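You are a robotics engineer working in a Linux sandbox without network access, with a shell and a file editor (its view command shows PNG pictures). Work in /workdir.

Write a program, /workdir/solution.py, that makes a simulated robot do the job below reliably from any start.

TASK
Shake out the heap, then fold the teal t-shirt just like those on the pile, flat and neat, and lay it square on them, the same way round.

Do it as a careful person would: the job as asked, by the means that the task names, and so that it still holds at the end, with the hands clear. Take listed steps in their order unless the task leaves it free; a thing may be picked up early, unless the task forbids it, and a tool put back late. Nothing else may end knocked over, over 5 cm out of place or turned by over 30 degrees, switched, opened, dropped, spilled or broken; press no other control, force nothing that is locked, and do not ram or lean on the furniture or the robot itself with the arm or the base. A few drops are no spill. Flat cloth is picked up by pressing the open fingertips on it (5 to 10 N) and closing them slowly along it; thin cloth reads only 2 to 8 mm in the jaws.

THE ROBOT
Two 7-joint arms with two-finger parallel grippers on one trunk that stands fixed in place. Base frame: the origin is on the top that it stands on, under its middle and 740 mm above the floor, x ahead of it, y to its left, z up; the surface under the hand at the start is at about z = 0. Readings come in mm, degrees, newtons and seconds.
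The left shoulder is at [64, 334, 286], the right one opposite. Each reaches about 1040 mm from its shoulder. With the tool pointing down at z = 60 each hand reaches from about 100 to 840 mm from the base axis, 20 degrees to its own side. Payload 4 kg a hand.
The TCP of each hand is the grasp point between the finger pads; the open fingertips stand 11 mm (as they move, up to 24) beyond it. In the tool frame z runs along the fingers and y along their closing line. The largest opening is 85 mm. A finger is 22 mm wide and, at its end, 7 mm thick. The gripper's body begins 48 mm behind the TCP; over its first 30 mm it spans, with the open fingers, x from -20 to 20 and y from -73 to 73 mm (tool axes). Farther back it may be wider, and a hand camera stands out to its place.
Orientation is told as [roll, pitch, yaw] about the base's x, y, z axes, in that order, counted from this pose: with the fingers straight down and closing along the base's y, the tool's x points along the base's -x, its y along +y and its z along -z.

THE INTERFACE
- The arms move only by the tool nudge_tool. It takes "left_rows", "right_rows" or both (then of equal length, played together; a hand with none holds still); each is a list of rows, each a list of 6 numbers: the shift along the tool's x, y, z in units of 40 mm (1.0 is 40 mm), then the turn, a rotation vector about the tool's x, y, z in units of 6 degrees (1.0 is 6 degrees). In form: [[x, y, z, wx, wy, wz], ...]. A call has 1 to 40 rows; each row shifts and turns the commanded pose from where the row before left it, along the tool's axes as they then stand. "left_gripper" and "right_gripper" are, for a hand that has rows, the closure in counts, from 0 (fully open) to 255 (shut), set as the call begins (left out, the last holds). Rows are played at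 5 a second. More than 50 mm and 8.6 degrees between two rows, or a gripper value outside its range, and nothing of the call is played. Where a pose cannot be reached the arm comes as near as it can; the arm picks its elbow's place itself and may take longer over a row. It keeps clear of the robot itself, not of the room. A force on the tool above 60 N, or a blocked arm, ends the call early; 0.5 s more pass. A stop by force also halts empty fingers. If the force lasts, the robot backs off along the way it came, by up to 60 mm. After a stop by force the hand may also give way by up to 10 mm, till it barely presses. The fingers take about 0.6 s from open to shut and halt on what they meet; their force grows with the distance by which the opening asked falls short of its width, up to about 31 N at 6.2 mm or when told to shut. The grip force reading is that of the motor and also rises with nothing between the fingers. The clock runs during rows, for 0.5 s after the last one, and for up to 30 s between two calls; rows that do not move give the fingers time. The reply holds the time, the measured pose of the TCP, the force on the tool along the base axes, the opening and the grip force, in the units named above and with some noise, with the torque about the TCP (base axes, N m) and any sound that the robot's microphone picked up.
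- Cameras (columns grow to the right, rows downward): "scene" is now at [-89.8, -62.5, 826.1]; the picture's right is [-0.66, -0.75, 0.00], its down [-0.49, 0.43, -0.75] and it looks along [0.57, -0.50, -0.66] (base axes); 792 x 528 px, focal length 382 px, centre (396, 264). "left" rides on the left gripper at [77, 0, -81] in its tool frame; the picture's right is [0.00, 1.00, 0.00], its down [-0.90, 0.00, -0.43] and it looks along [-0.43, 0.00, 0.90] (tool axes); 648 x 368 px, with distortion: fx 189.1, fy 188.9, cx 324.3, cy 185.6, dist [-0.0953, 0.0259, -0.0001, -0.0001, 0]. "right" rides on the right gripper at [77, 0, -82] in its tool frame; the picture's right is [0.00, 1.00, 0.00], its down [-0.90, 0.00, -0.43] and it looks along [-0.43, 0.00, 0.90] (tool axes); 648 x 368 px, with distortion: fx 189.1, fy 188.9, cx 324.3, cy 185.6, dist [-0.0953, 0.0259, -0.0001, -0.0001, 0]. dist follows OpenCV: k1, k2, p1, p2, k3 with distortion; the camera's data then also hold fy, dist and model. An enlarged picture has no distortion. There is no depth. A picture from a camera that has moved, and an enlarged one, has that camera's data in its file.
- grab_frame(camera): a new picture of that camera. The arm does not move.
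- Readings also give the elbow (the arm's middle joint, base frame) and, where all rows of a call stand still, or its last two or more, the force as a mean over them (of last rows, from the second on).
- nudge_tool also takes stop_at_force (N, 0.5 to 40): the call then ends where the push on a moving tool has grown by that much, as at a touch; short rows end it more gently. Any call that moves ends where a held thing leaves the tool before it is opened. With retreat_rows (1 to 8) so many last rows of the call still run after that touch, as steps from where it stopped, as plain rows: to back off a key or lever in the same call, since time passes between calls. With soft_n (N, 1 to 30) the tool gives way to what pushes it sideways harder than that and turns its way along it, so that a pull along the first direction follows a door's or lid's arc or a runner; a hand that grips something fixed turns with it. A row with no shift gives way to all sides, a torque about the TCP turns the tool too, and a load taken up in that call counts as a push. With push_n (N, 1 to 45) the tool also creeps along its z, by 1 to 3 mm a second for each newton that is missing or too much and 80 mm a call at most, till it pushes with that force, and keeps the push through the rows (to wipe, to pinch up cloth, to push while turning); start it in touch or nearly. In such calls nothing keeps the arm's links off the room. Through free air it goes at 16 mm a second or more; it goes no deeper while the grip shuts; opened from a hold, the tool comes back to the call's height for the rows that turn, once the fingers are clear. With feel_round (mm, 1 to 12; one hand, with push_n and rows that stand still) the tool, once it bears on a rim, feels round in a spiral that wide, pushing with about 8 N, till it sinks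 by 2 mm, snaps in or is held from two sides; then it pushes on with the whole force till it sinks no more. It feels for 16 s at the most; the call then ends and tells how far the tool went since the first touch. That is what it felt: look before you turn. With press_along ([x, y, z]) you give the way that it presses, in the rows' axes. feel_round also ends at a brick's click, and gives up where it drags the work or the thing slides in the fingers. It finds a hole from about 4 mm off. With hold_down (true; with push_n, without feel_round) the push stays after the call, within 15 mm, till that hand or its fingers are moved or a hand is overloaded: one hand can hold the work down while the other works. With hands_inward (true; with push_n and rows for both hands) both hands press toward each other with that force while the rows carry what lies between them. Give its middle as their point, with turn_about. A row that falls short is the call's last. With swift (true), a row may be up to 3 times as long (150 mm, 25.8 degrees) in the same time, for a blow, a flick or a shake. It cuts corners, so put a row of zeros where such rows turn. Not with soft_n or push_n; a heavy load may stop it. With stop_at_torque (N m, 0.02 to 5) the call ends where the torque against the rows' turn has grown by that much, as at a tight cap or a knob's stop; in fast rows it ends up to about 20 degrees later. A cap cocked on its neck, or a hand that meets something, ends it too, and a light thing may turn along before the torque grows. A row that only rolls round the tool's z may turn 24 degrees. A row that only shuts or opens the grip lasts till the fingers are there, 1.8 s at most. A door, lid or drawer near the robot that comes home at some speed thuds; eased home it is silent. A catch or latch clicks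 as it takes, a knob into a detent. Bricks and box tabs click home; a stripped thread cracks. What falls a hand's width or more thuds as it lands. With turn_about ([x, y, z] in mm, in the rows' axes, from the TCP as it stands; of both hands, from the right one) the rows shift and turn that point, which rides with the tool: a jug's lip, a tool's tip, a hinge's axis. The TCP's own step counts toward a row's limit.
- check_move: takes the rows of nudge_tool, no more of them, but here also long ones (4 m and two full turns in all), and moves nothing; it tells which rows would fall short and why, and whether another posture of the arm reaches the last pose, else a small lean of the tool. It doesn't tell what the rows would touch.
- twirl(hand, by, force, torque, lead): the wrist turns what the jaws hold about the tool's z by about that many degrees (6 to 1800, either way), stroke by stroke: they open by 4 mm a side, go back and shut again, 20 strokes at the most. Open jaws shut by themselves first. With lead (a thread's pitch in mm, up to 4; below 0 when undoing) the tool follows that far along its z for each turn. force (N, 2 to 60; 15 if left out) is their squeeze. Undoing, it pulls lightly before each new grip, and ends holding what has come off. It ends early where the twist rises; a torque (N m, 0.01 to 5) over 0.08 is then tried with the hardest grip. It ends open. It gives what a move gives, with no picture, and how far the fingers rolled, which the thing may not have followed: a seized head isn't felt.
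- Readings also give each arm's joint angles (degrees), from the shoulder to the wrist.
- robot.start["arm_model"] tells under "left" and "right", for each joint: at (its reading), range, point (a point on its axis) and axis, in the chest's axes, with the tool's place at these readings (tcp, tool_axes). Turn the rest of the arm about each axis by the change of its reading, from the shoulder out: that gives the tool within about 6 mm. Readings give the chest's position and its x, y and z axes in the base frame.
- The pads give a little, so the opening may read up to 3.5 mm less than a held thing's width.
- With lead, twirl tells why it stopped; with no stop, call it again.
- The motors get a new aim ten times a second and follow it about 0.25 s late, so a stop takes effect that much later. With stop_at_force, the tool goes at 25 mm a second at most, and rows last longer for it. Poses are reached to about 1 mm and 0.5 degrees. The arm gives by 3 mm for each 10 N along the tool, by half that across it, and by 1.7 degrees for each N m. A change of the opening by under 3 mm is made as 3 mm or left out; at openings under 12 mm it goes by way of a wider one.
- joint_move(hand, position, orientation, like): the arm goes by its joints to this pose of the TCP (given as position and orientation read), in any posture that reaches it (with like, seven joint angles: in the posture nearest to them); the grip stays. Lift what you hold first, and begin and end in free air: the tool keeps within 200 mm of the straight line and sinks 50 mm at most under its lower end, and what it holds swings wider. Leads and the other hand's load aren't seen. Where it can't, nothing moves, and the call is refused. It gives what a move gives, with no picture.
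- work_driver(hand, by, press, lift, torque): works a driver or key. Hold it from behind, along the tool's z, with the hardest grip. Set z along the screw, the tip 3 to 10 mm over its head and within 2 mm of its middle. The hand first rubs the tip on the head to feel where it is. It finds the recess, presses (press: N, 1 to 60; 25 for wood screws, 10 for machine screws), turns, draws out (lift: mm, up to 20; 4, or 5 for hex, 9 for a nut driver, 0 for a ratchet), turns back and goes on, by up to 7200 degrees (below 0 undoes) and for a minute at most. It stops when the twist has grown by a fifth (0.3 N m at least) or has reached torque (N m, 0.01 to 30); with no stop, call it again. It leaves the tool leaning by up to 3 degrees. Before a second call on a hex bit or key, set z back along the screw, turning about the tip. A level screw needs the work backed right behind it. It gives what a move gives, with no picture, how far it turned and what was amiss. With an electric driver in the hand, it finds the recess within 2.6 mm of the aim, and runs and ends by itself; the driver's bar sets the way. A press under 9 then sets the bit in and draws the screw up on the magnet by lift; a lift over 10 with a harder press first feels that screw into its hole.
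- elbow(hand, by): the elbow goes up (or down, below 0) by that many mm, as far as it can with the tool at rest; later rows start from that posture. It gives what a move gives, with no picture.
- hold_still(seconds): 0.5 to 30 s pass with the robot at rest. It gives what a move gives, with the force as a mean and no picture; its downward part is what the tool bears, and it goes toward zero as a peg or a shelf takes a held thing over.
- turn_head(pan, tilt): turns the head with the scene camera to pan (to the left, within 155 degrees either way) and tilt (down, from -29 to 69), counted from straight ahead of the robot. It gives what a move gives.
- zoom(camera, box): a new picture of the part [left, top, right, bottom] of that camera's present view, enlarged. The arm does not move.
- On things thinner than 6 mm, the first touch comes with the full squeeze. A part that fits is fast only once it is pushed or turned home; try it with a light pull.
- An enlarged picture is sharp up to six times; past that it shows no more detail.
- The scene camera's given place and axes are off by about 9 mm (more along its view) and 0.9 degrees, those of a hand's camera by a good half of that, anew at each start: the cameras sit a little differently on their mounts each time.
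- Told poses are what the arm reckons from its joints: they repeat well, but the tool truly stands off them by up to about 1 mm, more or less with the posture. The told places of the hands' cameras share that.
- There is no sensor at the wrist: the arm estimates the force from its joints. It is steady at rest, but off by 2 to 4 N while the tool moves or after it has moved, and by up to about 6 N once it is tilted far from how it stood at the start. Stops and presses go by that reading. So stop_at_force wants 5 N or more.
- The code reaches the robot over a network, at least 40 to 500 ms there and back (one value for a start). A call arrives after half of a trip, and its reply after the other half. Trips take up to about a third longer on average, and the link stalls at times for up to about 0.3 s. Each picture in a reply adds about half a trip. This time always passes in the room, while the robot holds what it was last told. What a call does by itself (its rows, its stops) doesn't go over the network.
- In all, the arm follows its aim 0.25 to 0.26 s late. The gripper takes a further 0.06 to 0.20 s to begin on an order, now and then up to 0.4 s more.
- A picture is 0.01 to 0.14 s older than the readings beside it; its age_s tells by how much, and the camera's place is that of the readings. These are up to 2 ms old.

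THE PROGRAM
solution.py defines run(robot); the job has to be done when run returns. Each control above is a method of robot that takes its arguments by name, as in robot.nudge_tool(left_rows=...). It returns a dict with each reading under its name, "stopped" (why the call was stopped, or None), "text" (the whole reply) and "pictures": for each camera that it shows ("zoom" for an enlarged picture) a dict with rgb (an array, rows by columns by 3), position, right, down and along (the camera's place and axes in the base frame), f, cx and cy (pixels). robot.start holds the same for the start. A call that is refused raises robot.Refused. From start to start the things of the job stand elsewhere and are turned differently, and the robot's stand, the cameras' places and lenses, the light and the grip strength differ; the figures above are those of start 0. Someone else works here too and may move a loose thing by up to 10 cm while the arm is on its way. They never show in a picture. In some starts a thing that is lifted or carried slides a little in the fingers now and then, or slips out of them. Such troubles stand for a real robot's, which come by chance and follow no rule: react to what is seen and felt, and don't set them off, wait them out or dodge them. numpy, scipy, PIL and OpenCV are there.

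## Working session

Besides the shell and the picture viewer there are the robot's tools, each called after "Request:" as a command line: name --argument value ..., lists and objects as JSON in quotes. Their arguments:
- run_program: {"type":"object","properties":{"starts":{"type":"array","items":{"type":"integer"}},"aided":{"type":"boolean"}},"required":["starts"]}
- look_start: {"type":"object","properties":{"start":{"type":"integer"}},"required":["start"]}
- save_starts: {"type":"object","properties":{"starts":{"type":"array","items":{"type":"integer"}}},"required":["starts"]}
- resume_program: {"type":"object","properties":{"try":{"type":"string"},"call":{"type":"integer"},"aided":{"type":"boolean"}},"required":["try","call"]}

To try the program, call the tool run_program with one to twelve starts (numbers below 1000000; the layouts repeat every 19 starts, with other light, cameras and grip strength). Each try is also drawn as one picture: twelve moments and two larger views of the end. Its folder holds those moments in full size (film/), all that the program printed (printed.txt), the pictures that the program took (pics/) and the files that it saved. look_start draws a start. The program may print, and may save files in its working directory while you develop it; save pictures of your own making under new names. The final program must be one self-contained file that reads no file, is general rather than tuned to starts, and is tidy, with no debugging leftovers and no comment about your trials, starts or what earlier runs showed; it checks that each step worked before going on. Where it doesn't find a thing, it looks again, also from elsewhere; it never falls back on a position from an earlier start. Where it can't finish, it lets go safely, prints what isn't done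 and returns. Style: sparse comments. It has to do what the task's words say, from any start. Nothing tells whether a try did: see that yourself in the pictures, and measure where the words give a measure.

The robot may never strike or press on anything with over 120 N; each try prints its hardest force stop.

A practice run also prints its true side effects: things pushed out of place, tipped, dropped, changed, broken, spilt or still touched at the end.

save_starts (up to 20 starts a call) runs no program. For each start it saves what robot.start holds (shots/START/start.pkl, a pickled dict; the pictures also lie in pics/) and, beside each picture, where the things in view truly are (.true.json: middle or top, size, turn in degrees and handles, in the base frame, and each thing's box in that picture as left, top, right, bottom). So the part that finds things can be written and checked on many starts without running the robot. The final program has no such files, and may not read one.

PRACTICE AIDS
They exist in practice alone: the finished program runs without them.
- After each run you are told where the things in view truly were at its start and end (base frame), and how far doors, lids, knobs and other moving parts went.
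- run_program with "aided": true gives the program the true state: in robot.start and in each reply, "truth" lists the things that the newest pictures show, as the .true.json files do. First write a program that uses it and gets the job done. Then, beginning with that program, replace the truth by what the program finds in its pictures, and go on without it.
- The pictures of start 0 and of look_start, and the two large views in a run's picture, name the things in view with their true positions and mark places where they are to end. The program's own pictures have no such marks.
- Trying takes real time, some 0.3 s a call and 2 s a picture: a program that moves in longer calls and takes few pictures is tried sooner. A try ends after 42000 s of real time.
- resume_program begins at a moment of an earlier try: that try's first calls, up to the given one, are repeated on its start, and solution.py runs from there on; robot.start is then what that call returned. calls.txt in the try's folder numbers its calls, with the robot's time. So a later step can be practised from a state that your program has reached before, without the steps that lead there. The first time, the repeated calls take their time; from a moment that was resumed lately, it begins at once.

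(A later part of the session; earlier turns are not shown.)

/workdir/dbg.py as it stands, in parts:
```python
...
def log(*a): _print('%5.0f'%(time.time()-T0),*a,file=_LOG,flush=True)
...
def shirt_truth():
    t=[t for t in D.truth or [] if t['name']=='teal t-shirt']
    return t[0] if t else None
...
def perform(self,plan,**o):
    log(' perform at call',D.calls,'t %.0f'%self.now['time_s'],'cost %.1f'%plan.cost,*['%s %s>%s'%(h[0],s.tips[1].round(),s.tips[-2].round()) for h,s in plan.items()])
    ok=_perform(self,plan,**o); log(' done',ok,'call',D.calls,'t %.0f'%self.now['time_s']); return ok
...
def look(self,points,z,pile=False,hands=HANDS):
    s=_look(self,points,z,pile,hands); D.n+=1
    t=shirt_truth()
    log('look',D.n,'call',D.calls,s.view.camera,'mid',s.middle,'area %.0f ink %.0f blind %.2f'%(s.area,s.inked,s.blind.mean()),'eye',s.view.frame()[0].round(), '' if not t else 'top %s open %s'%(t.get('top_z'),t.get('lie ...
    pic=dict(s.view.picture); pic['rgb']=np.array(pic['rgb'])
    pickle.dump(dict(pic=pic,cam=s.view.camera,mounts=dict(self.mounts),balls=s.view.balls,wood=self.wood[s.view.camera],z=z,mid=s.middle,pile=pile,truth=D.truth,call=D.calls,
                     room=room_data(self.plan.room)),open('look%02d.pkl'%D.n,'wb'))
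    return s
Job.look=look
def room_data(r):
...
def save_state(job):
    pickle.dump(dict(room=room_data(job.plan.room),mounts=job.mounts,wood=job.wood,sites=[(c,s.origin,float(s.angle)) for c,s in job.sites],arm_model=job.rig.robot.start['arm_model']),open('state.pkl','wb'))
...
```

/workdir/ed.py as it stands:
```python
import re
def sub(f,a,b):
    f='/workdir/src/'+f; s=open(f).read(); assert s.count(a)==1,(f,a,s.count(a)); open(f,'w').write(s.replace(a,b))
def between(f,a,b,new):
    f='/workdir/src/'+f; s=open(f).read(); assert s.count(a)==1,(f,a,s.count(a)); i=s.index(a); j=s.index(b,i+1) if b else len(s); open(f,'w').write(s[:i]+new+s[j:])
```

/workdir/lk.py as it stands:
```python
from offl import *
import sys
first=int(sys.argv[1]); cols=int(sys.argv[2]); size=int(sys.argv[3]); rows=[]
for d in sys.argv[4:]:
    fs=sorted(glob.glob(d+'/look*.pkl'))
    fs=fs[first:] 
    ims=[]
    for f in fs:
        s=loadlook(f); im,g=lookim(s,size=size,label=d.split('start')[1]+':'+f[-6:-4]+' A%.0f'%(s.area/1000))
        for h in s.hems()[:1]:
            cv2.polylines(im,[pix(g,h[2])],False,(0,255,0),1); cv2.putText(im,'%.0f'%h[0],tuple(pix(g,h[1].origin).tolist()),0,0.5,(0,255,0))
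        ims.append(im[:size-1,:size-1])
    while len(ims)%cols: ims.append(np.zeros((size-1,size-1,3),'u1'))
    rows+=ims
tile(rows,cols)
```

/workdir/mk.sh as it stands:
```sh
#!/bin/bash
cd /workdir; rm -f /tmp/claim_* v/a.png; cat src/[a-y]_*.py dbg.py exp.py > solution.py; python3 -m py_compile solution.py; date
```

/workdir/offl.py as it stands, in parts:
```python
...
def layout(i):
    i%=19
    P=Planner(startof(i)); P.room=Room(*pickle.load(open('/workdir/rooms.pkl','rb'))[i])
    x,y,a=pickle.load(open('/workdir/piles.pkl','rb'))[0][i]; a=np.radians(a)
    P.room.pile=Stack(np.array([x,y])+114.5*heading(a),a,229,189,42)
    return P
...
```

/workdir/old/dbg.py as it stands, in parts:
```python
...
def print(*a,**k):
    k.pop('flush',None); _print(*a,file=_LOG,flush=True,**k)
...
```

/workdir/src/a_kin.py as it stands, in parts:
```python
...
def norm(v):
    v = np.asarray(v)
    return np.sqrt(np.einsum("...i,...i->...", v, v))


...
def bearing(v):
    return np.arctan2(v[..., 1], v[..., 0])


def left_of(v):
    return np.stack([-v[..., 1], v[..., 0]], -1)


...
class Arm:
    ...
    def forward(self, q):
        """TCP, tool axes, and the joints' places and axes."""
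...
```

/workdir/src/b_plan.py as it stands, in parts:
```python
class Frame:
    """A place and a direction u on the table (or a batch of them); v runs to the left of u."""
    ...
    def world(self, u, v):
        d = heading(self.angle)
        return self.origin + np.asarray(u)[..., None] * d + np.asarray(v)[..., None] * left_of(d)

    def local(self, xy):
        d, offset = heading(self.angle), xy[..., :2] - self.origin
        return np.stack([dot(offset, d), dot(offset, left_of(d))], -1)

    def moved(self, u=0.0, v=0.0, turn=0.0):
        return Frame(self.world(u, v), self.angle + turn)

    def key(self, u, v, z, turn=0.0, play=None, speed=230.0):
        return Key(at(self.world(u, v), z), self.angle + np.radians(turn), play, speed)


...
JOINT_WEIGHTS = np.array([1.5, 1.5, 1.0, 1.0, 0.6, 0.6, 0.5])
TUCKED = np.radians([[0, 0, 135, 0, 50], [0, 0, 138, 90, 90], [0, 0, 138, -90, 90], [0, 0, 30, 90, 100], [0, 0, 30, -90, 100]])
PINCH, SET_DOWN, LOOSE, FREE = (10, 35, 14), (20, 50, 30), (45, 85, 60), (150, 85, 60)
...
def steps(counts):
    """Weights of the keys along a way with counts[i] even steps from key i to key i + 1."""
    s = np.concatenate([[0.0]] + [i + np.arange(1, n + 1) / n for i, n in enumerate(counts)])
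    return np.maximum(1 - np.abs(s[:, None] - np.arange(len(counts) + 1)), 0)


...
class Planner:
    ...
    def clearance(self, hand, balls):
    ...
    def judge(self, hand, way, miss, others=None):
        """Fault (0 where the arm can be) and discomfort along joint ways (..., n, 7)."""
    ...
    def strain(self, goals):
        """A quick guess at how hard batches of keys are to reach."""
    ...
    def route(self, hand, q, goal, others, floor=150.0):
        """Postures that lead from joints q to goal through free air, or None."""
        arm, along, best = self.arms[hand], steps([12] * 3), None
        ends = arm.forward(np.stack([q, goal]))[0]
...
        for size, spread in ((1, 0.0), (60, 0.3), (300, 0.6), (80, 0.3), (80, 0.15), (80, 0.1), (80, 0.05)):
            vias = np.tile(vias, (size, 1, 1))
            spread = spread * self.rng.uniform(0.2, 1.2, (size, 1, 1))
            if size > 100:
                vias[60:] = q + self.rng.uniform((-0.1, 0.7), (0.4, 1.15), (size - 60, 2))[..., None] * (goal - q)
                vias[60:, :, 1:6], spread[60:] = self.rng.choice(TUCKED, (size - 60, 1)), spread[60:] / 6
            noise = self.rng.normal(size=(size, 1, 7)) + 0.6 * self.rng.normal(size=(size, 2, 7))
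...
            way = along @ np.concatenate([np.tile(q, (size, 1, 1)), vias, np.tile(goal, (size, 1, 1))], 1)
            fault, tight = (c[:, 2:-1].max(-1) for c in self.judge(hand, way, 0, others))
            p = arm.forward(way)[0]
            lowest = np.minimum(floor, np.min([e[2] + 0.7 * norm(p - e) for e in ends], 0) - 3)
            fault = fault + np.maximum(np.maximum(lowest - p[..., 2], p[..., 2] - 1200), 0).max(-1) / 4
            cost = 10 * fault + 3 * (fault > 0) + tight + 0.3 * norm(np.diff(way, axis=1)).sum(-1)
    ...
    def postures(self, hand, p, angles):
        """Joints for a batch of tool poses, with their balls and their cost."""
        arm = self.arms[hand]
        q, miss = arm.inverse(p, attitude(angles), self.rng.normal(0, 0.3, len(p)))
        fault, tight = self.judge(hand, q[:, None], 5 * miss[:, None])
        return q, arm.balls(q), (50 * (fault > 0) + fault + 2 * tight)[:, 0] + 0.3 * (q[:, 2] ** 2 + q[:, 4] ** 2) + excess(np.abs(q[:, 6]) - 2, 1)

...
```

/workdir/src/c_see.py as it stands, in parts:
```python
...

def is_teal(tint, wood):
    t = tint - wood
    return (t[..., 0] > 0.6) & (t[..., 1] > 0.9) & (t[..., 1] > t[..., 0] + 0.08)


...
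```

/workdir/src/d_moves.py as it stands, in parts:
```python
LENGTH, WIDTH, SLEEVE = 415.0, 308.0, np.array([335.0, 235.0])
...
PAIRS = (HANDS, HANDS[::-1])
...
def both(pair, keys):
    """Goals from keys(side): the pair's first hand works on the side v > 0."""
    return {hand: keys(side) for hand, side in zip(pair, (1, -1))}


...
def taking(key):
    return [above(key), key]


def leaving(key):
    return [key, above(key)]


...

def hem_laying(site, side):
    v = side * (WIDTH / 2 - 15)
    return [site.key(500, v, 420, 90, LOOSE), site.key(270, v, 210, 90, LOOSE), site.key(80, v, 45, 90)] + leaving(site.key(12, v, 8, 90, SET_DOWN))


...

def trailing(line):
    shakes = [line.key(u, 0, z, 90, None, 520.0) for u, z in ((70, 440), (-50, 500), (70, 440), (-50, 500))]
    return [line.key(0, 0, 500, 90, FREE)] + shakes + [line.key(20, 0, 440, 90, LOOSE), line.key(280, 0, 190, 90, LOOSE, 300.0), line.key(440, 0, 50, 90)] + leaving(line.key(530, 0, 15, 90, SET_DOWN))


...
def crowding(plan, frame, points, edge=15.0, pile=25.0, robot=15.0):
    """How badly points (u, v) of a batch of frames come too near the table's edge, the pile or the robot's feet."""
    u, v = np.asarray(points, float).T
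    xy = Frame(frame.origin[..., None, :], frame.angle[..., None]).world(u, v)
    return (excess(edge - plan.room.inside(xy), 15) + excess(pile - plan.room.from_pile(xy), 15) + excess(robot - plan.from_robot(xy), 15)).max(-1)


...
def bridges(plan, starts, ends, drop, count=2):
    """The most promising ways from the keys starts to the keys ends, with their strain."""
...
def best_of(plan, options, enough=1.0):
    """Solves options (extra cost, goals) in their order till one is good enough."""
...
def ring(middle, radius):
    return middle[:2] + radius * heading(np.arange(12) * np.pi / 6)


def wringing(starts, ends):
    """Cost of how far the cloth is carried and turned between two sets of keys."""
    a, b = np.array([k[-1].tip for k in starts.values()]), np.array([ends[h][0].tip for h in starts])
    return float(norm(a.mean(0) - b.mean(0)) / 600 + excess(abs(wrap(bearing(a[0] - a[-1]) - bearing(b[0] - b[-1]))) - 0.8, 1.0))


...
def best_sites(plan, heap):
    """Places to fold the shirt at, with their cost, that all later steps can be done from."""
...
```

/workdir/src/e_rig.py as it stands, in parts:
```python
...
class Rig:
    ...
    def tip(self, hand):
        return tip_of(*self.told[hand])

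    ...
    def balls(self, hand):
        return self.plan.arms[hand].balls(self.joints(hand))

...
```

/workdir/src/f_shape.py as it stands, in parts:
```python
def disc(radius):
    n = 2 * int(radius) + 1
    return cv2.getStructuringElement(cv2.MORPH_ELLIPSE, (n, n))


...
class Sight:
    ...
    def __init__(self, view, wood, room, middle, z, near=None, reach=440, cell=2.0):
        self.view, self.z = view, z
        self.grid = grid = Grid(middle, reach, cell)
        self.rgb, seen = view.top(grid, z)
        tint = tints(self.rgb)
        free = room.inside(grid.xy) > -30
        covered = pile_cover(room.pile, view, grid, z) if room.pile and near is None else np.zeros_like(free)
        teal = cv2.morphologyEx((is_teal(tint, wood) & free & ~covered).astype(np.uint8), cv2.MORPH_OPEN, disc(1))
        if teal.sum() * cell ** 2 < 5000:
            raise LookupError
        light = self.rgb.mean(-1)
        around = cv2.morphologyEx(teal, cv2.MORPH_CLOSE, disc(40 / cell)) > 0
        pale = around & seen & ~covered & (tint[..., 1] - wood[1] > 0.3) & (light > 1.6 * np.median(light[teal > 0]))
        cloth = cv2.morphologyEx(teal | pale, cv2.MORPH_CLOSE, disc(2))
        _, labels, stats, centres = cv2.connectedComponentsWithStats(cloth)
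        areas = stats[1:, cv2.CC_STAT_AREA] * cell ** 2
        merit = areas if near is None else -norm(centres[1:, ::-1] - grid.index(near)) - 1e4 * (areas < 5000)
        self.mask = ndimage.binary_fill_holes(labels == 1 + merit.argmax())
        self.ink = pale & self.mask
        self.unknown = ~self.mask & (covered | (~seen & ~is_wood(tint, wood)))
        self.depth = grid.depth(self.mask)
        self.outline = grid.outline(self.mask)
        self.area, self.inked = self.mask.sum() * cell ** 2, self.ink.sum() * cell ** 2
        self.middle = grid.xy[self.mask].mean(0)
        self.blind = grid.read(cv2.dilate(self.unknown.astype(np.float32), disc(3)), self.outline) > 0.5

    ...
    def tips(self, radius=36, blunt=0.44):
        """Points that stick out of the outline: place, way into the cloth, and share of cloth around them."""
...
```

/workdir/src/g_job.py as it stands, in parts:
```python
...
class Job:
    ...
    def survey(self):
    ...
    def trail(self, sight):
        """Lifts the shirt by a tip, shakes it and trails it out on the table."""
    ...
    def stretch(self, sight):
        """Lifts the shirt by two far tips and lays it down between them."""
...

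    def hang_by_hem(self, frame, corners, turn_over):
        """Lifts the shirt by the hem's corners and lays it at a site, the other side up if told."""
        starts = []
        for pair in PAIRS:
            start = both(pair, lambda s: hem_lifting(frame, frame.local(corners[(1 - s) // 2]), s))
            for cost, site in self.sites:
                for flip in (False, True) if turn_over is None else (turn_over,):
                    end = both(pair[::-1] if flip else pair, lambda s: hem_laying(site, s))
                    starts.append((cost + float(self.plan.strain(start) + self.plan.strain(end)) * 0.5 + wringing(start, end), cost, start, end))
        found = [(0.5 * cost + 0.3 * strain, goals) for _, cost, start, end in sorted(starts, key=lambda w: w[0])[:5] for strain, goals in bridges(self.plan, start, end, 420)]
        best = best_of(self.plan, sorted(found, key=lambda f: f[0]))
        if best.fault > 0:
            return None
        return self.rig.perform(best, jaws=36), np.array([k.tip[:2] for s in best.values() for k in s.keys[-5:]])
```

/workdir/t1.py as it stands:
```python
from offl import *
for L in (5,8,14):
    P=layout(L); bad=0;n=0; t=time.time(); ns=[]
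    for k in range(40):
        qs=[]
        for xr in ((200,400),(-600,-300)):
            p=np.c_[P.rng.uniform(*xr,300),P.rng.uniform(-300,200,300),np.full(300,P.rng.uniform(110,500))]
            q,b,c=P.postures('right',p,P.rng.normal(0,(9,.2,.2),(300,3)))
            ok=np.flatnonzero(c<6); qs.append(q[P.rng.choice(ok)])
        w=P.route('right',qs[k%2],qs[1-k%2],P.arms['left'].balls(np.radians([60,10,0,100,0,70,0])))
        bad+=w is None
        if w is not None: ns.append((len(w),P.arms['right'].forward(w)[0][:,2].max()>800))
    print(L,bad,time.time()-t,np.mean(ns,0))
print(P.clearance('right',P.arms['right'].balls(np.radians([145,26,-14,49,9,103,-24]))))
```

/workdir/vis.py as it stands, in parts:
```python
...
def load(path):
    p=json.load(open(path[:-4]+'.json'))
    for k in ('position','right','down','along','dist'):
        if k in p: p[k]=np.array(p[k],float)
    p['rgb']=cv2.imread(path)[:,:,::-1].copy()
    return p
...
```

```bash
cd /workdir && cat > t2.py <<'EOF'
from offl import *
P=layout(5); A=P.arms['right']; n=0
O=P.arms['left'].balls(np.radians([60,10,0,100,0,70,0]))
for k in range(30):
    qs=[]
    for xr in ((200,400),(-600,-300)):
        p=np.c_[P.rng.uniform(*xr,300),P.rng.uniform(-300,200,300),np.full(300,P.rng.uniform(110,500))]
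        q,b,c=P.postures('right',p,P.rng.normal(0,(9,.2,.2),(300,3)))
        ok=np.flatnonzero(c<6); qs.append(q[P.rng.choice(ok)])
    w=P.route('right',qs[0],qs[1],O)
    if w is None:
        v=[np.r_[q[0],TUCKED[0],q[6]] for q in qs]
        way=steps([8]*3)@np.array([qs[0],v[0],v[1],qs[1]])
        print(np.degrees(qs[0]).round(),np.degrees(qs[1]).round()); print('   ',P.clearance('right',A.balls(way)).round().astype(float), A.forward(way)[0][:,2].min().round()); n+=1
        if n>6: break
EOF
python3 t2.py
```

```text
[ 75.  17.  13.  95.  18.  54. 112.] [160.  22.  16.  55.   6.  98. -46.]
    [75. 71. 66. 62. 58. 53. 49. 38. 22. 23. 24. 24. 26. 27. 28. 29. 29. 36. 43. 50. 54. 56. 49. 35. 27.] 176.0
[ 43.  23. -27.  72.  31.  82. -80.] [170.  50.   1.  65. -15.  66. 171.]
    [70. 66. 62. 58. 54. 50. 45. 34. 20. 21. 23. 24. 16. 27. 28. 29. 29. 37. 45. 53. 56. 58. 60. 62. 63.] 118.0
[69. 19. 25. 94. -8. 62. -1.] [164.  38.  17.  37.  -5.  93.  36.]
    [79. 74. 69. 64. 59. 54. 49. 39. 22. 23. 22. 10. 15. 27. 28. 29. 29. 39. 49. 55. 58. 61. 63. 66. 68.] 176.0
[55.  5. -1. 89. 24. 78. 96.] [150.  57. -36.  46.  38.  74. -98.]
    [47. 46. 45. 41. 37. 33. 29. 25. 21. 22. 23. 24.  6.  7. 25. 28. 29. 53. 61. 68. 76. 74. 79. 78. 85.] 176.0
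[  73.   21.   28.   91.  -16.   78. -120.] [166.  32.  -5.  75.   7.  72.  16.]
    [84. 78. 73. 67. 62. 56. 51. 41. 22. 23. 25. 26. 14. 27. 28. 29. 29. 36. 43. 49. 54. 56. 58. 60. 62.] 176.0
[ 78.  10.  21. 118.  15.  58.  78.] [153.  41.   6.  43.   2. 107.  -9.]
    [62. 59. 56. 54. 51. 48. 41. 32. 23. 24. 16. 15. 26. 27. 28. 28. 29. 46. 56. 61. 66. 70. 75. 79. 83.] 176.0
[ 51.   7.  -9.  76.  13. 105.  92.] [159.  42. -17.  35.   1.  99.  35.]
    [50. 48. 47. 45. 41. 36. 31. 26. 21. 22. 23. 24. 25. 26. 27. 28. 29. 42. 54. 58. 62. 65. 69. 72. 75.] 176.0
```

```bash
cd /workdir && python3 - <<'EOF'
from ed import *
sub('b_plan.py',"self.rng.uniform((-0.1, 0.7), (0.4, 1.15), (size - 60, 2))","self.rng.uniform((-0.1, 0.8), (0.2, 1.1), (size - 60, 2))")
sub('b_plan.py',"spread[60:] / 6","spread[60:] ** 2 / 6")
sub('b_plan.py',"[[0, 0, 135, 0, 50], [0, 0, 138, 90, 90], [0, 0, 138, -90, 90], [0, 0, 30, 90, 100], [0, 0, 30, -90, 100]]","[[0, 0, 135, 0, 50], [0, 0, 132, 0, 55], [0, 0, 30, 90, 100], [0, 0, 30, -90, 100]]")
sub('b_plan.py',"(300, 0.6)","(200, 0.6)")
EOF
python3 t1.py
```

```text
5 26 5.40600061416626 [3.8 0.1]
8 25 5.332010507583618 [4.3 0.1]
14 26 5.351645231246948 [3.8 0.1]
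22.240111158966954
```

```bash
cd /workdir && cat > t2.py <<'EOF'
from offl import *
P=layout(5); A=P.arms['right']; n=0
O=P.arms['left'].balls(np.radians([60,10,0,100,0,70,0]))
qs=np.radians([[75,17,13,95,18,54,112],[160,22,16,55,6,98,-46]])
v=[np.r_[q[0],TUCKED[0],q[6]] for q in qs]
way=steps([12]*3)@np.array([qs[0],v[0],v[1],qs[1]])
print(P.judge('right',way,0,O))
print([P.route('right',qs[0],qs[1],O) is None for _ in range(10)])
EOF
python3 t2.py; sed -n '/def route/,/stops = /p' src/b_plan.py
```

```text
(array([23.6, 23.8, 22.5, 20.1, 18.7, 15.2, 12.9,  7.7,  3.6,  0. ,  0. ,  0. ,  0. ,  0. ,  0. ,  0. ,  0. ,  0. ,  0. ,  0. ,  0. ,  0. ,  0. ,  0. ,  0. ,  0. ,  0. ,
        0. ,  0. ,  0. ,  0. ,  0. ,  0. ,  0. ,  0. ,  0. ,  0. ]), array([4. , 4. , 4. , 4. , 4. , 4. , 4. , 4. , 2.5, 0.6, 0. , 0. , 0. , 0. , 0. , 0. , 0. , 0. , 0. , 0. , 0. , 0. , 0. , 0. , 0. , 0. , 0. , 0. , 0. , 0. , 0. , 0. ,
       0. , 0. , 0. , 0. , 0. ]))
[True, True, True, True, True, True, True, True, True, True]
    def route(self, hand, q, goal, others, floor=150.0):
        """Postures that lead from joints q to goal through free air, or None."""
        arm, along, best = self.arms[hand], steps([12] * 3), None
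        ends = arm.forward(np.stack([q, goal]))[0]
        vias = (q + np.array([[1], [2]]) / 3 * (goal - q))[None]
        for size, spread in ((1, 0.0), (60, 0.3), (200, 0.6), (80, 0.3), (80, 0.15), (80, 0.1), (80, 0.05)):
            vias = np.tile(vias, (size, 1, 1))
            spread = spread * self.rng.uniform(0.2, 1.2, (size, 1, 1))
            if size > 100:
                vias[60:] = q + self.rng.uniform((-0.1, 0.8), (0.2, 1.1), (size - 60, 2))[..., None] * (goal - q)
                vias[60:, :, 1:6], spread[60:] = self.rng.choice(TUCKED, (size - 60, 1)), spread[60:] ** 2 / 6
            noise = self.rng.normal(size=(size, 1, 7)) + 0.6 * self.rng.normal(size=(size, 2, 7))
            vias = np.clip(vias + spread * noise, arm.low + 0.1, arm.high - 0.1)
            way = along @ np.concatenate([np.tile(q, (size, 1, 1)), vias, np.tile(goal, (size, 1, 1))], 1)
            fault, tight = (c[:, 2:-1].max(-1) for c in self.judge(hand, way, 0, others))
            p = arm.forward(way)[0]
            lowest = np.minimum(floor, np.min([e[2] + 0.7 * norm(p - e) for e in ends], 0) - 3)
            fault = fault + np.maximum(np.maximum(lowest - p[..., 2], p[..., 2] - 1200), 0).max(-1) / 4
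            cost = 10 * fault + 3 * (fault > 0) + tight + 0.3 * norm(np.diff(way, axis=1)).sum(-1)
            i = cost.argmin()
            if best is None or cost[i] < best[0]:
                best = cost[i], fault[i], tight[i], way[i], p[i], vias[i:i + 1]
            _, fault, tight, way, p, vias = best
            if fault == 0 and tight < 1:
                break
        if fault > 0.5:
            return None
        stops = [0]
```

```bash
cd /workdir && sed -i 's/\[60,10,0,100,0,70,0\]/[-90,10,0,100,0,70,0]/' t1.py && python3 t1.py
```

```text
5 1 3.2917444705963135 [3.4 0. ]
8 1 3.2438809871673584 [3.3 0. ]
14 1 3.2525548934936523 [3.3 0. ]
22.240111158966954
```

```bash
cd /workdir && python3 - <<'EOF'
from ed import *
sub('c_see.py','''def is_teal(tint, wood):
    t = tint - wood
    return (t[..., 0] > 0.6) & (t[..., 1] > 0.9) & (t[..., 1] > t[..., 0] + 0.08)
''','''def is_teal(tint, wood):
    t = tint - wood
    return (t[..., 0] > 0.52) & (t[..., 1] > 0.8) & (t[..., 1] > t[..., 0] + 0.08)
''')
sub('f_shape.py','''            raise LookupError
        light''','''            raise LookupError
        teal = cv2.dilate(teal, disc(5 / cell)) & (tint - wood > (0.35, 0.5)).all(-1) & ~covered
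        light''')
between('d_moves.py','def hem_laying(','def trailing(','''def laying(place, side, span, drop):
    """Keys that lay down what hangs by drop from two points; they end astride the place, with the cloth along its u."""
    v = side * span / 2
    return ([place.key(drop + 70, v, drop + 10, 90, LOOSE), place.key(0.62 * drop, v, 0.5 * drop, 90, LOOSE), place.key(70, v, 45, 90)]
            + leaving(place.key(0, v, 8, 90, SET_DOWN)))


def lifting(hold, point, side, span, drop):
    u, v = hold.local(point)
    return taking(hold.key(u, v, -1, 90, (25, 35, 14))) + [hold.key(u + 15, v, 90, 90), hold.key(120, side * span / 2, 0.9 * drop, 90, LOOSE, 300.0)]


def hem_hold(site):
    return site.moved(12)


def side_hold(site, side):
    return site.moved(172, 186 * side, -1.29 * side)


def hem_laying(site, side):
    return laying(hem_hold(site), side, WIDTH - 30, LENGTH)


''')
between('g_job.py','    def hang_by_hem(',None,'''    def hang(self, grips, places, drop):
        """Lifts the shirt by two points (the cloth lies to the left of the way from the first to the second) and lays it
        at one of places (cost, frame, whether it is turned over)."""
        span, options = norm(grips[0] - grips[1]), []
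        hold = Frame(np.mean(grips, 0), bearing(left_of(grips[1] - grips[0])))
        for pair in PAIRS:
            start = both(pair, lambda s: lifting(hold, grips[(1 - s) // 2], s, span, drop))
            for cost, place, flip in places:
                end = both(pair[::-1] if flip else pair, lambda s: laying(place, s, span, drop))
                options.append((cost + float(self.plan.strain(start) + self.plan.strain(end)) * 0.5 + wringing(start, end), cost, start, end))
        found = [(0.5 * cost + 0.3 * strain, goals) for _, cost, start, end in sorted(options, key=lambda w: w[0])[:5] for strain, goals in bridges(self.plan, start, end, drop)]
        best = best_of(self.plan, sorted(found, key=lambda f: f[0]))
        if best.fault > 0:
            return None
        return self.rig.perform(best, jaws=36), np.array([k.tip[:2] for s in best.values() for k in s.keys[-5:]])
''')
EOF
python3 - <<'EOF'
import pickle
p=pickle.load(open('/workdir/piles.pkl','rb')); print(type(p),len(p)); print([len(x) for x in p]); print(p[1] if len(p)>1 else '')
EOF
cat > t1.py <<'EOF'
from offl import *
import sys
heaps=pickle.load(open('piles.pkl','rb'))[1]
out={}
for i in map(int,sys.argv[1:]):
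    P=layout(i); sites=best_sites(P,np.array(heaps[i][:2],float)); row=[]
    for c,site in sites[:4]:
        r=[]
        for s in (1,-1):
            b=best_of(P,[(0,both(p,lambda k: laying(side_hold(site,s),k,330,475))) for p in PAIRS])
            cr=crowding(P,site,[(350,-s*300),(420,-s*220),(270,-s*260)],0,10,10)
            r.append('%.1f/%.0f'%(b.total,cr))
        row.append('%.1f %s %.0f: %s'%(c,site.world(210,0).round(),np.degrees(site.angle),' '.join(r)))
    print(i,' | '.join(row),flush=True)
EOF
(python3 t1.py 0 1 2 3 4 5 6 7 8 9 > /tmp/a.txt & python3 t1.py 10 11 12 13 14 15 16 17 18 > /tmp/b.txt; wait; cat /tmp/a.txt /tmp/b.txt)
```

```text
<class 'tuple'> 2
[19, 19]
{0: [622.0, -431.0, 32.0], 1: [365.0, -442.0, 32.0], 2: [146.0, -190.0, 32.0], 3: [219.0, -258.0, 32.0], 4: [133.0, -587.0, 32.0], 5: [196.0, -38.0, 32.0], 6: [523.0, -578.0, 32.0], 7: [531.0, -341.0, 32.0], 8: [308.0, -54.0, 32.0], 9: [211.0, -502.0, 32.0], 10: [485.0, -241.0, 32.0], 11: [499.0, -453.0, 32.0], 12: [199.0, -473.0, 32.0], 13: [609.0, -430.0, 32.0], 14: [359.0, -60.0, 32.0], 15: [245.0, -266.0, 32.0], 16: [379.0, -56.0, 32.0], 17: [315.0, -63.0, 32.0], 18: [267.0, -311.0, 32.0]}
0 2.5 [ 500. -324.] -165: 140.1/1 118.7/0 | 3.0 [ 551. -296.] 23: 398.3/0 0.5/0 | 3.3 [ 428. -370.] 9: 422.5/0 1.2/3 | 5.0 [ 487. -438.] 32: 448.3/4 386.7/2
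1 3.7 [ 420. -270.] 38: 1.3/12 0.3/7 | 6.2 [ 372. -301.] 15: 139.1/14 0.2/1 | 7.6 [-365.  120.] -17: 126.0/0 1.2/0 | 8.1 [-322.  142.] -40: 111.6/0 1.5/0
2 1.0 [334. -33.] -11: 0.3/0 0.2/0 | 1.4 [ 316. -104.] -38: 1.9/4 0.2/5 | 1.6 [331. -99.] 114: 0.2/0 1.2/9 | 2.0 [294. -71.] 50: 0.2/4 0.3/1
3 1.2 [327. -50.] -10: 0.4/0 0.2/0 | 1.5 [ 310. -108.] -37: 2.1/6 0.2/3 | 1.9 [ 357. -124.] 106: 0.2/3 0.8/0 | 2.6 [ 308. -104.] 45: 0.3/6 0.2/9
4 5.6 [354. 344.] -4: 0.3/1 210.2/0 | 6.5 [ 353. -409.] -3: 397.6/2 0.8/1 | 7.1 [354. 452.] -1: 113.6/0 518.4/0 | 8.2 [219. 211.] 44: 0.2/0 0.4/0
5 3.6 [-394.  -50.] -186: 0.5/0 0.7/0 | 4.5 [-389. -101.] 144: 0.5/0 1.2/0 | 4.6 [-399. -153.] -188: 0.5/0 197.0/0 | 6.2 [-406. -121.] 113: 0.9/0 0.4/0
6 1.1 [ 448. -266.] 31: 114.9/0 0.3/3 | 2.6 [ 432. -369.] 19: 394.8/0 1.8/0 | 3.8 [ 482. -338.] -172: 142.8/2 102.3/0 | 3.8 [ 554. -342.] 44: 329.5/7 400.2/0
7 1.2 [ 497. -130.] 16: 0.7/4 0.3/1 | 2.1 [ 412. -238.] 31: 1.4/7 0.3/5 | 2.5 [ 269. -164.] -39: 124.7/0 0.2/0 | 3.2 [ 509. -119.] -135: 0.5/0 0.7/0
8 3.2 [-395.  -95.] -189: 0.4/0 124.1/0 | 4.2 [-422.  -97.] 141: 0.5/0 1.1/0 | 6.2 [272.  46.] 102: 0.3/6 0.7/0 | 6.7 [294.  29.] -1: 0.4/0 0.3/0
9 5.7 [350. 313.] -4: 0.2/2 144.0/0 | 7.3 [ 350. -415.] -0: 411.9/2 1.5/3 | 7.7 [351. 456.] -3: 228.6/0 494.3/0 | 9.8 [352. 354.] 180: 1.2/0 0.6/0
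10 1.0 [438. -71.] 43: 0.3/1 0.4/1 | 1.2 [435. -63.] 19: 0.3/5 0.3/1 | 2.5 [ 363. -155.] 119: 0.1/0 117.1/0 | 2.6 [464. -79.] 143: 0.2/1 0.4/0
11 1.9 [ 435. -287.] 17: 211.7/7 0.3/1 | 2.6 [ 468. -287.] 40: 124.0/9 0.5/8 | 6.0 [ 377. -370.] -6: 253.1/4 0.3/0 | 7.0 [-352.  151.] -24: 163.2/0 0.9/0
12 4.3 [256. 204.] 37: 0.3/0 1.8/0 | 5.3 [346. 292.] -7: 0.3/0 133.0/0 | 6.6 [356. 410.] 0: 1.1/0 429.3/0 | 8.1 [ 369. -454.] 3: 501.0/11 219.2/11
13 2.4 [ 492. -327.] 17: 396.3/0 0.4/1 | 3.7 [ 597. -250.] 30: 453.1/0 0.5/3 | 4.1 [ 517. -338.] -162: 256.4/5 169.7/0 | 4.4 [ 562. -366.] 45: 376.0/0 375.5/4
14 3.0 [-398. -103.] -189: 0.5/0 130.9/0 | 3.8 [-401.  -99.] 147: 0.6/0 1.3/0 | 5.0 [-420.  -77.] 124: 1.3/0 0.5/0 | 6.0 [ 284. -107.] 106: 0.3/8 1.6/1
15 1.8 [316. -60.] -18: 0.3/0 0.2/1 | 1.9 [ 305. -120.] -43: 0.5/6 0.2/6 | 2.4 [ 331. -127.] 110: 0.2/0 1.4/8 | 3.0 [264. -65.] 64: 0.3/2 0.6/0
16 2.9 [-395.  -65.] -186: 0.5/0 104.2/0 | 4.7 [-394.  -99.] 144: 0.5/0 1.3/0 | 5.2 [-401. -172.] -189: 0.6/0 207.3/1 | 5.3 [-441. -105.] 120: 1.4/2 0.6/0
17 2.9 [-395.  -76.] -189: 0.4/0 109.0/0 | 3.9 [-401.  -98.] 145: 0.5/0 1.2/0 | 5.3 [-383. -183.] -188: 0.6/0 213.3/2 | 5.5 [ 282. -121.] 104: 0.3/7 150.0/1
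18 2.6 [ 280. -153.] -28: 0.7/0 0.2/0 | 4.2 [ 324. -222.] 94: 0.2/4 0.9/0 | 5.4 [ 300. -217.] 119: 0.3/2 0.9/1 | 5.6 [ 273. -232.] -55: 0.6/5 0.2/1
```

```bash
cd /workdir && cat > exp.py <<'EOF'
@guarded
def run(robot):
    job=Job(robot)
    s=job.survey(); save_state(job)
    p=job.plan.room.pile
    log('pile',p.middle,np.degrees(p.angle).round(1),round(p.length),round(p.width))
    log('sites',[(round(c,1),f.world(210,0).round(),np.degrees(f.angle).round()) for c,f in job.sites])
    last=None; n=0
    for step in range(7):
        r=None
        if step>1:
            C=np.array(shirt_truth()['own_corners'])[:,:2]; tips=s.tips(28,0.46)
            G=[min(tips,key=lambda t:norm(t[0]-c)) for c in C]; off=[norm(g[0]-c) for g,c in zip(G,C)]
            G=[g[0]+17*g[1] for g in G]
            sides=[(i,j) for i,j in ((0,3),(1,2)) if off[i]<35 and off[j]<45 and norm(G[i]-G[j])>240]
            log('off',np.round(off),sides)
            for i,j in sides[::1 if step%2 else -1]:
                a,b=G[i],G[j]; hem_first=left_of(b-a)@(s.middle-a)>0
                now=-1 if hem_first else 1
                flip=s.inked>1000 or n==2
                side=-now if flip else now
                places=[(c+crowding(job.plan,f,[(350,-side*300),(420,-side*220),(270,-side*260)],0,10,10),side_hold(f,side),flip) for c,f in job.sites]
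                r=job.hang(np.array([a,b] if hem_first else [b,a]),places,475); last='side flip %s'%flip
                if r: n+=1; break
            hems=s.hems()
            if r is None and off[0]<35 and off[1]<35 and hems and hems[0][0]<20:
                f,c=hems[0][1:]; last='hem'
                r=job.hang(np.array([f.world(13,f.local(c[0])[1]-15),f.world(13,f.local(c[1])[1]+15)]),[(c,hem_hold(f),fl) for c,f in job.sites for fl in (0,1)],LENGTH)
        if r is None and step and last!='stretch':
            last='stretch'; r=job.stretch(s)
        if r is None:
            last='trail'; r=job.trail(s)
        log('op',last,r and r[0])
        if r is None: break
        s=job.look(ring(r[1].mean(0),260) if r[0] else ring(s.middle,260),8)
        if n>=3: break
EOF
sed -i "s/^Job.look=look/Job.look=look/" dbg.py; ./mk.sh
```

```text
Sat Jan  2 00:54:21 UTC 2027
```

Request:
run_program --starts '[0,1,2,3,4,5,7,8,10,12,14,15]' --aided true

```text
start 0: the program ran to its end; ended at 279 s after 123 calls; force stops 0; side effects: none; picture: runs/028_start0/film.png
truly, at the start (base frame, mm): teal t-shirt middle [622.0, -431.0, 32.0], its own corners (two of the hem, then the upper outer ends) [[693.0, -396.0, 1.0], [629.0, -431.0, 1.0], [540.0, -356.0, 1.0], [701.0, -481.0, 1.0]], the middle of its top edge [535.0, -439.0, 5.0], 20% lying open; folded teal t-shirt middle [420.0, 12.0, 31.0], turned 159.0 degrees; folded teal t-shirt middle [419.0, 2.0, 10.0], turned 157.0 degrees
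truly, at the end (base frame, mm): teal t-shirt middle [585.0, -301.0, 6.0], its own corners (two of the hem, then the upper outer ends) [[747.0, -517.0, 14.0], [504.0, -361.0, 17.0], [596.0, -35.0, 28.0], [448.0, -463.0, 9.0]], the middle of its top edge [450.0, -212.0, 2.0], 63% lying open; folded teal t-shirt middle [449.0, -10.0, 31.0], turned 165.0 degrees; folded teal t-shirt middle [420.0, 12.0, 10.0], turned 159.0 degrees

start 1: the program ran to its end; ended at 336 s after 126 calls; force stops 0; side effects: none; picture: runs/028_start1/film.png
truly, at the start (base frame, mm): teal t-shirt middle [365.0, -442.0, 32.0], its own corners (two of the hem, then the upper outer ends) [[415.0, -381.0, 1.0], [371.0, -439.0, 1.0], [259.0, -408.0, 1.0], [457.0, -455.0, 1.0]], the middle of its top edge [289.0, -486.0, 5.0], 20% lying open; folded teal t-shirt middle [207.0, -36.0, 31.0], turned 134.0 degrees; folded teal t-shirt middle [201.0, -44.0, 10.0], turned 131.0 degrees
truly, at the end (base frame, mm): teal t-shirt middle [401.0, -289.0, 4.0], its own corners (two of the hem, then the upper outer ends) [[201.0, -268.0, 28.0], [314.0, -485.0, 18.0], [606.0, -421.0, 27.0], [380.0, -49.0, 10.0]], the middle of its top edge [570.0, -201.0, 2.0], 90% lying open; folded teal t-shirt middle [207.0, -36.0, 31.0], turned 134.0 degrees; folded teal t-shirt middle [201.0, -44.0, 10.0], turned 131.0 degrees

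start 2: the program ran to its end; ended at 275 s after 103 calls; force stops 0; side effects: none; picture: runs/028_start2/film.png
truly, at the start (base frame, mm): teal t-shirt middle [146.0, -190.0, 32.0], its own corners (two of the hem, then the upper outer ends) [[225.0, -204.0, 1.0], [152.0, -194.0, 1.0], [124.0, -82.0, 1.0], [181.0, -278.0, 1.0]], the middle of its top edge [71.0, -146.0, 5.0], 20% lying open
truly, at the end (base frame, mm): teal t-shirt middle [358.0, 1.0, 5.0], its own corners (two of the hem, then the upper outer ends) [[179.0, 125.0, 10.0], [136.0, -124.0, 2.0], [450.0, -249.0, 1.0], [479.0, 210.0, 16.0]], the middle of its top edge [545.0, -6.0, 2.0], 89% lying open; folded teal t-shirt middle [339.0, 342.0, 31.0], turned 99.0 degrees; folded teal t-shirt middle [328.0, 331.0, 10.0], turned 96.0 degrees

start 3: the program ran to its end; ended at 243 s after 100 calls; force stops 0; side effects: none; picture: runs/028_start3/film.png
truly, at the start (base frame, mm): teal t-shirt middle [219.0, -258.0, 32.0], its own corners (two of the hem, then the upper outer ends) [[291.0, -223.0, 1.0], [226.0, -258.0, 1.0], [137.0, -183.0, 1.0], [298.0, -308.0, 1.0]], the middle of its top edge [132.0, -266.0, 5.0], 20% lying open
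truly, at the end (base frame, mm): teal t-shirt middle [342.0, -61.0, 3.0], its own corners (two of the hem, then the upper outer ends) [[143.0, 131.0, 2.0], [112.0, -155.0, 8.0], [416.0, -292.0, 18.0], [492.0, 160.0, 4.0]], the middle of its top edge [535.0, -98.0, 2.0], 98% lying open

start 4: the program ran to its end; ended at 329 s after 131 calls; force stops 0; side effects: none; picture: runs/028_start4/film.png
truly, at the start (base frame, mm): teal t-shirt middle [133.0, -587.0, 32.0], its own corners (two of the hem, then the upper outer ends) [[211.0, -570.0, 1.0], [140.0, -588.0, 1.0], [72.0, -494.0, 1.0], [197.0, -655.0, 1.0]], the middle of its top edge [47.0, -574.0, 5.0], 21% lying open; folded teal t-shirt middle [392.0, -25.0, 31.0], turned 59.0 degrees; folded teal t-shirt middle [384.0, -28.0, 10.0], turned 56.0 degrees
truly, at the end (base frame, mm): teal t-shirt middle [330.0, 375.0, 4.0], its own corners (two of the hem, then the upper outer ends) [[149.0, 303.0, 26.0], [177.0, 467.0, 16.0], [467.0, 576.0, 21.0], [386.0, 119.0, 3.0]], the middle of its top edge [522.0, 345.0, 4.0], 87% lying open; folded teal t-shirt middle [392.0, -25.0, 31.0], turned 59.0 degrees; folded teal t-shirt middle [384.0, -28.0, 10.0], turned 56.0 degrees

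start 5: the program ran to its end; ended at 297 s after 117 calls; force stops 0; side effects: none; picture: runs/028_start5/film.png
truly, at the start (base frame, mm): teal t-shirt middle [196.0, -38.0, 32.0], its own corners (two of the hem, then the upper outer ends) [[188.0, 41.0, 1.0], [198.0, -31.0, 1.0], [96.0, -88.0, 1.0], [271.0, 18.0, 1.0]], the middle of its top edge [173.0, -122.0, 5.0], 21% lying open
truly, at the end (base frame, mm): teal t-shirt middle [-409.0, -42.0, 5.0], its own corners (two of the hem, then the upper outer ends) [[-184.0, 94.0, 4.0], [-221.0, -204.0, 11.0], [-545.0, -271.0, 1.0], [-458.0, 185.0, 9.0]], the middle of its top edge [-483.0, -67.0, 8.0], 81% lying open; folded teal t-shirt middle [-177.0, 236.0, 31.0], turned 175.0 degrees; folded teal t-shirt middle [-179.0, 226.0, 10.0], turned 172.0 degrees

start 7: the program ran to its end; ended at 260 s after 105 calls; force stops 0; side effects: none; picture: runs/028_start7/film.png
truly, at the start (base frame, mm): teal t-shirt middle [531.0, -341.0, 32.0], its own corners (two of the hem, then the upper outer ends) [[598.0, -298.0, 1.0], [538.0, -340.0, 1.0], [441.0, -276.0, 1.0], [615.0, -382.0, 1.0]], the middle of its top edge [446.0, -359.0, 5.0], 21% lying open; folded teal t-shirt middle [364.0, 169.0, 31.0], turned 126.0 degrees; folded teal t-shirt middle [355.0, 164.0, 10.0], turned 123.0 degrees
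truly, at the end (base frame, mm): teal t-shirt middle [275.0, -170.0, 3.0], its own corners (two of the hem, then the upper outer ends) [[189.0, 92.0, 2.0], [21.0, -145.0, 15.0], [223.0, -414.0, 23.0], [503.0, -40.0, 1.0]], the middle of its top edge [426.0, -289.0, 2.0], 97% lying open

start 8: the program ran to its end; ended at 313 s after 115 calls; force stops 0; side effects: none; picture: runs/028_start8/film.png
truly, at the start (base frame, mm): teal t-shirt middle [308.0, -54.0, 32.0], its own corners (two of the hem, then the upper outer ends) [[270.0, 16.0, 1.0], [307.0, -47.0, 1.0], [236.0, -139.0, 1.0], [355.0, 26.0, 1.0]], the middle of its top edge [320.0, -141.0, 5.0], 20% lying open
truly, at the end (base frame, mm): teal t-shirt middle [-376.0, -157.0, 5.0], its own corners (two of the hem, then the upper outer ends) [[-531.0, -221.0, 16.0], [-354.0, -351.0, 11.0], [-132.0, -112.0, 9.0], [-576.0, 9.0, 11.0]], the middle of its top edge [-315.0, 21.0, 2.0], 82% lying open; folded teal t-shirt middle [-174.0, 194.0, 31.0], turned 159.0 degrees; folded teal t-shirt middle [-171.0, 185.0, 10.0], turned 157.0 degrees

start 10: the program ran to its end; ended at 272 s after 106 calls; force stops 0; side effects: none; picture: runs/028_start10/film.png
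truly, at the start (base frame, mm): teal t-shirt middle [485.0, -241.0, 32.0], its own corners (two of the hem, then the upper outer ends) [[545.0, -188.0, 1.0], [492.0, -239.0, 1.0], [387.0, -190.0, 1.0], [574.0, -269.0, 1.0]], the middle of its top edge [403.0, -271.0, 5.0], 20% lying open
truly, at the end (base frame, mm): teal t-shirt middle [376.0, -99.0, 5.0], its own corners (two of the hem, then the upper outer ends) [[377.0, -360.0, 19.0], [587.0, -201.0, 2.0], [520.0, 126.0, 9.0], [153.0, -169.0, 8.0]], the middle of its top edge [270.0, 55.0, 2.0], 89% lying open

start 12: the program ran to its end; ended at 245 s after 102 calls; force stops 0; side effects: none; picture: runs/028_start12/film.png
truly, at the start (base frame, mm): teal t-shirt middle [199.0, -473.0, 32.0], its own corners (two of the hem, then the upper outer ends) [[277.0, -489.0, 1.0], [205.0, -477.0, 1.0], [181.0, -364.0, 1.0], [231.0, -561.0, 1.0]], the middle of its top edge [125.0, -427.0, 5.0], 20% lying open; folded teal t-shirt middle [371.0, -113.0, 31.0], turned 68.0 degrees; folded teal t-shirt middle [362.0, -117.0, 10.0], turned 65.0 degrees
truly, at the end (base frame, mm): teal t-shirt middle [263.0, 284.0, 7.0], its own corners (two of the hem, then the upper outer ends) [[349.0, 287.0, 16.0], [191.0, 511.0, 3.0], [479.0, 370.0, 4.0], [201.0, 140.0, 12.0]], the middle of its top edge [353.0, 146.0, 3.0], 62% lying open; folded teal t-shirt middle [371.0, -113.0, 31.0], turned 68.0 degrees; folded teal t-shirt middle [362.0, -117.0, 10.0], turned 65.0 degrees

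start 14: the program ran to its end; ended at 328 s after 122 calls; force stops 0; side effects: none; picture: runs/028_start14/film.png
truly, at the start (base frame, mm): teal t-shirt middle [359.0, -60.0, 32.0], its own corners (two of the hem, then the upper outer ends) [[349.0, 19.0, 1.0], [361.0, -53.0, 1.0], [261.0, -113.0, 1.0], [432.0, -1.0, 1.0]], the middle of its top edge [338.0, -144.0, 5.0], 21% lying open
truly, at the end (base frame, mm): teal t-shirt middle [-398.0, -74.0, 4.0], its own corners (two of the hem, then the upper outer ends) [[-298.0, -327.0, 2.0], [-136.0, -89.0, 14.0], [-354.0, 157.0, 15.0], [-625.0, -207.0, 8.0]], the middle of its top edge [-553.0, 42.0, 2.0], 96% lying open; folded teal t-shirt middle [-181.0, 188.0, 31.0], turned -172.0 degrees; folded teal t-shirt middle [-170.0, 177.0, 10.0], turned -174.0 degrees

start 15: the program ran to its end; ended at 292 s after 121 calls; force stops 0; side effects: none; picture: runs/028_start15/film.png
truly, at the start (base frame, mm): teal t-shirt middle [245.0, -266.0, 32.0], its own corners (two of the hem, then the upper outer ends) [[325.0, -273.0, 1.0], [252.0, -269.0, 1.0], [214.0, -160.0, 1.0], [287.0, -350.0, 1.0]], the middle of its top edge [167.0, -228.0, 5.0], 21% lying open
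truly, at the end (base frame, mm): teal t-shirt middle [326.0, -26.0, 6.0], its own corners (two of the hem, then the upper outer ends) [[98.0, -122.0, 16.0], [227.0, 163.0, 16.0], [417.0, 102.0, 4.0], [358.0, -238.0, 1.0]], the middle of its top edge [515.0, -87.0, 2.0], 82% lying open; folded teal t-shirt middle [377.0, 285.0, 31.0], turned 79.0 degrees; folded teal t-shirt middle [367.0, 287.0, 10.0], turned 76.0 degrees
```

```bash
cd /workdir && for i in 0 1 2 3 4 5 7 8 10 12 14 15; do echo "== $i: $(grep -E '^ *[0-9]+ op|refused|travel|short|stopped|Error' runs/028_start$i/log.txt | sed 's/^ *[0-9]* *//' | cut -c1-70 | tr '\n' ';') $(tail -1 runs/028_start$i/log.txt | cut -c1-6)"; done; python3 lk.py 5 6 300 runs/028_start{0,1,2,3,4,5}
```

```text
== 0: op trail True;stopped 48 nudge_tool stopped in row 23 (right hand): the arm was bloc;short 48 [('right', array([-364., -110.,  289.])), ('left', array([-37;stopped 49 nudge_tool stopped in row 2 (right hand): the arm was block;short 49 [('right', array([-350., -106.,  279.])), ('left', array([-35;stopped 50 nudge_tool stopped in row 2 (right hand): the arm was block;short 50 [('right', array([-342., -104.,  276.])), ('left', array([-34;op stretch False;op side flip False True;short 77 [('right', array([ 0., -0.,  0.])), ('left', array([ 1., -1.,;short 81 [('right', array([-0.,  1., -0.])), ('left', array([ -1.,   1;op stretch True;op stretch True;op stretch False;op stretch True;  1430 
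== 1: travel right True off 12 [ 14.   2. -18.  77.  10. 102. -92.] [ 25.   ;op trail True;op stretch True;op trail True;op stretch True;op side flip True True;op side flip False True;op side flip True True;  1624 
== 2: op trail True;op stretch True;op side flip False True;op side flip False True;op side flip True True;  1413 
== 3: travel right True off 10 [ 29.   1. -29.  76.   6.  97. -31.] [ 38.   ;op trail True;op stretch True;op side flip False True;op side flip False True;op side flip True True;  1203 
== 4: travel right False off 24 [ -20.   -0.   35.   80.    7.  105. -122.] ;travel left True off 10 [ -7.  -2.  17. 108.  -4.  72. -90.] [-18.  -2;travel right False off 24 [ -20.   -0.   35.   80.    7.  105. -122.] ;travel right True off 14 [ -31.   -0.   25.   80.    6.  105. -122.] [;op trail True;op stretch True;op side flip True True;op stretch True;op side flip False True;op side flip True True;  1522 
== 5: travel right True off 11 [150.  -0.  -8.  76.   4. 106.  29.] [161.  -;op trail True;travel left False off 112 [  36.  -62. -105.   52.   32.  104.   75.] ;op stretch True;op side flip False True;op side flip False True;op side flip True False;  1133 
== 7: op trail True;op stretch True;op side flip False True;op side flip False True;op side flip True True;  1330 
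== 8: op trail True;op stretch True;op side flip True True;op side flip False True;op side flip True True;  1399 
== 10: op trail True;op stretch True;op side flip True False;op side flip True True;op side flip True True;  1232 
== 12: op trail True;op stretch True;op side flip False False;travel left True off 9 [-28.   2.  23. 120.   0.  39. 122.] [-37.   2.;op side flip False False;op side flip True False;  1076 
== 14: op trail True;op stretch True;op side flip False True;op side flip False True;op side flip True True;  1367 
== 15: op trail True;op stretch True;op trail True;op stretch True;op trail True;refused joint_move it found no way there; nothing moved;op stretch True;op hem True;  1459 
```

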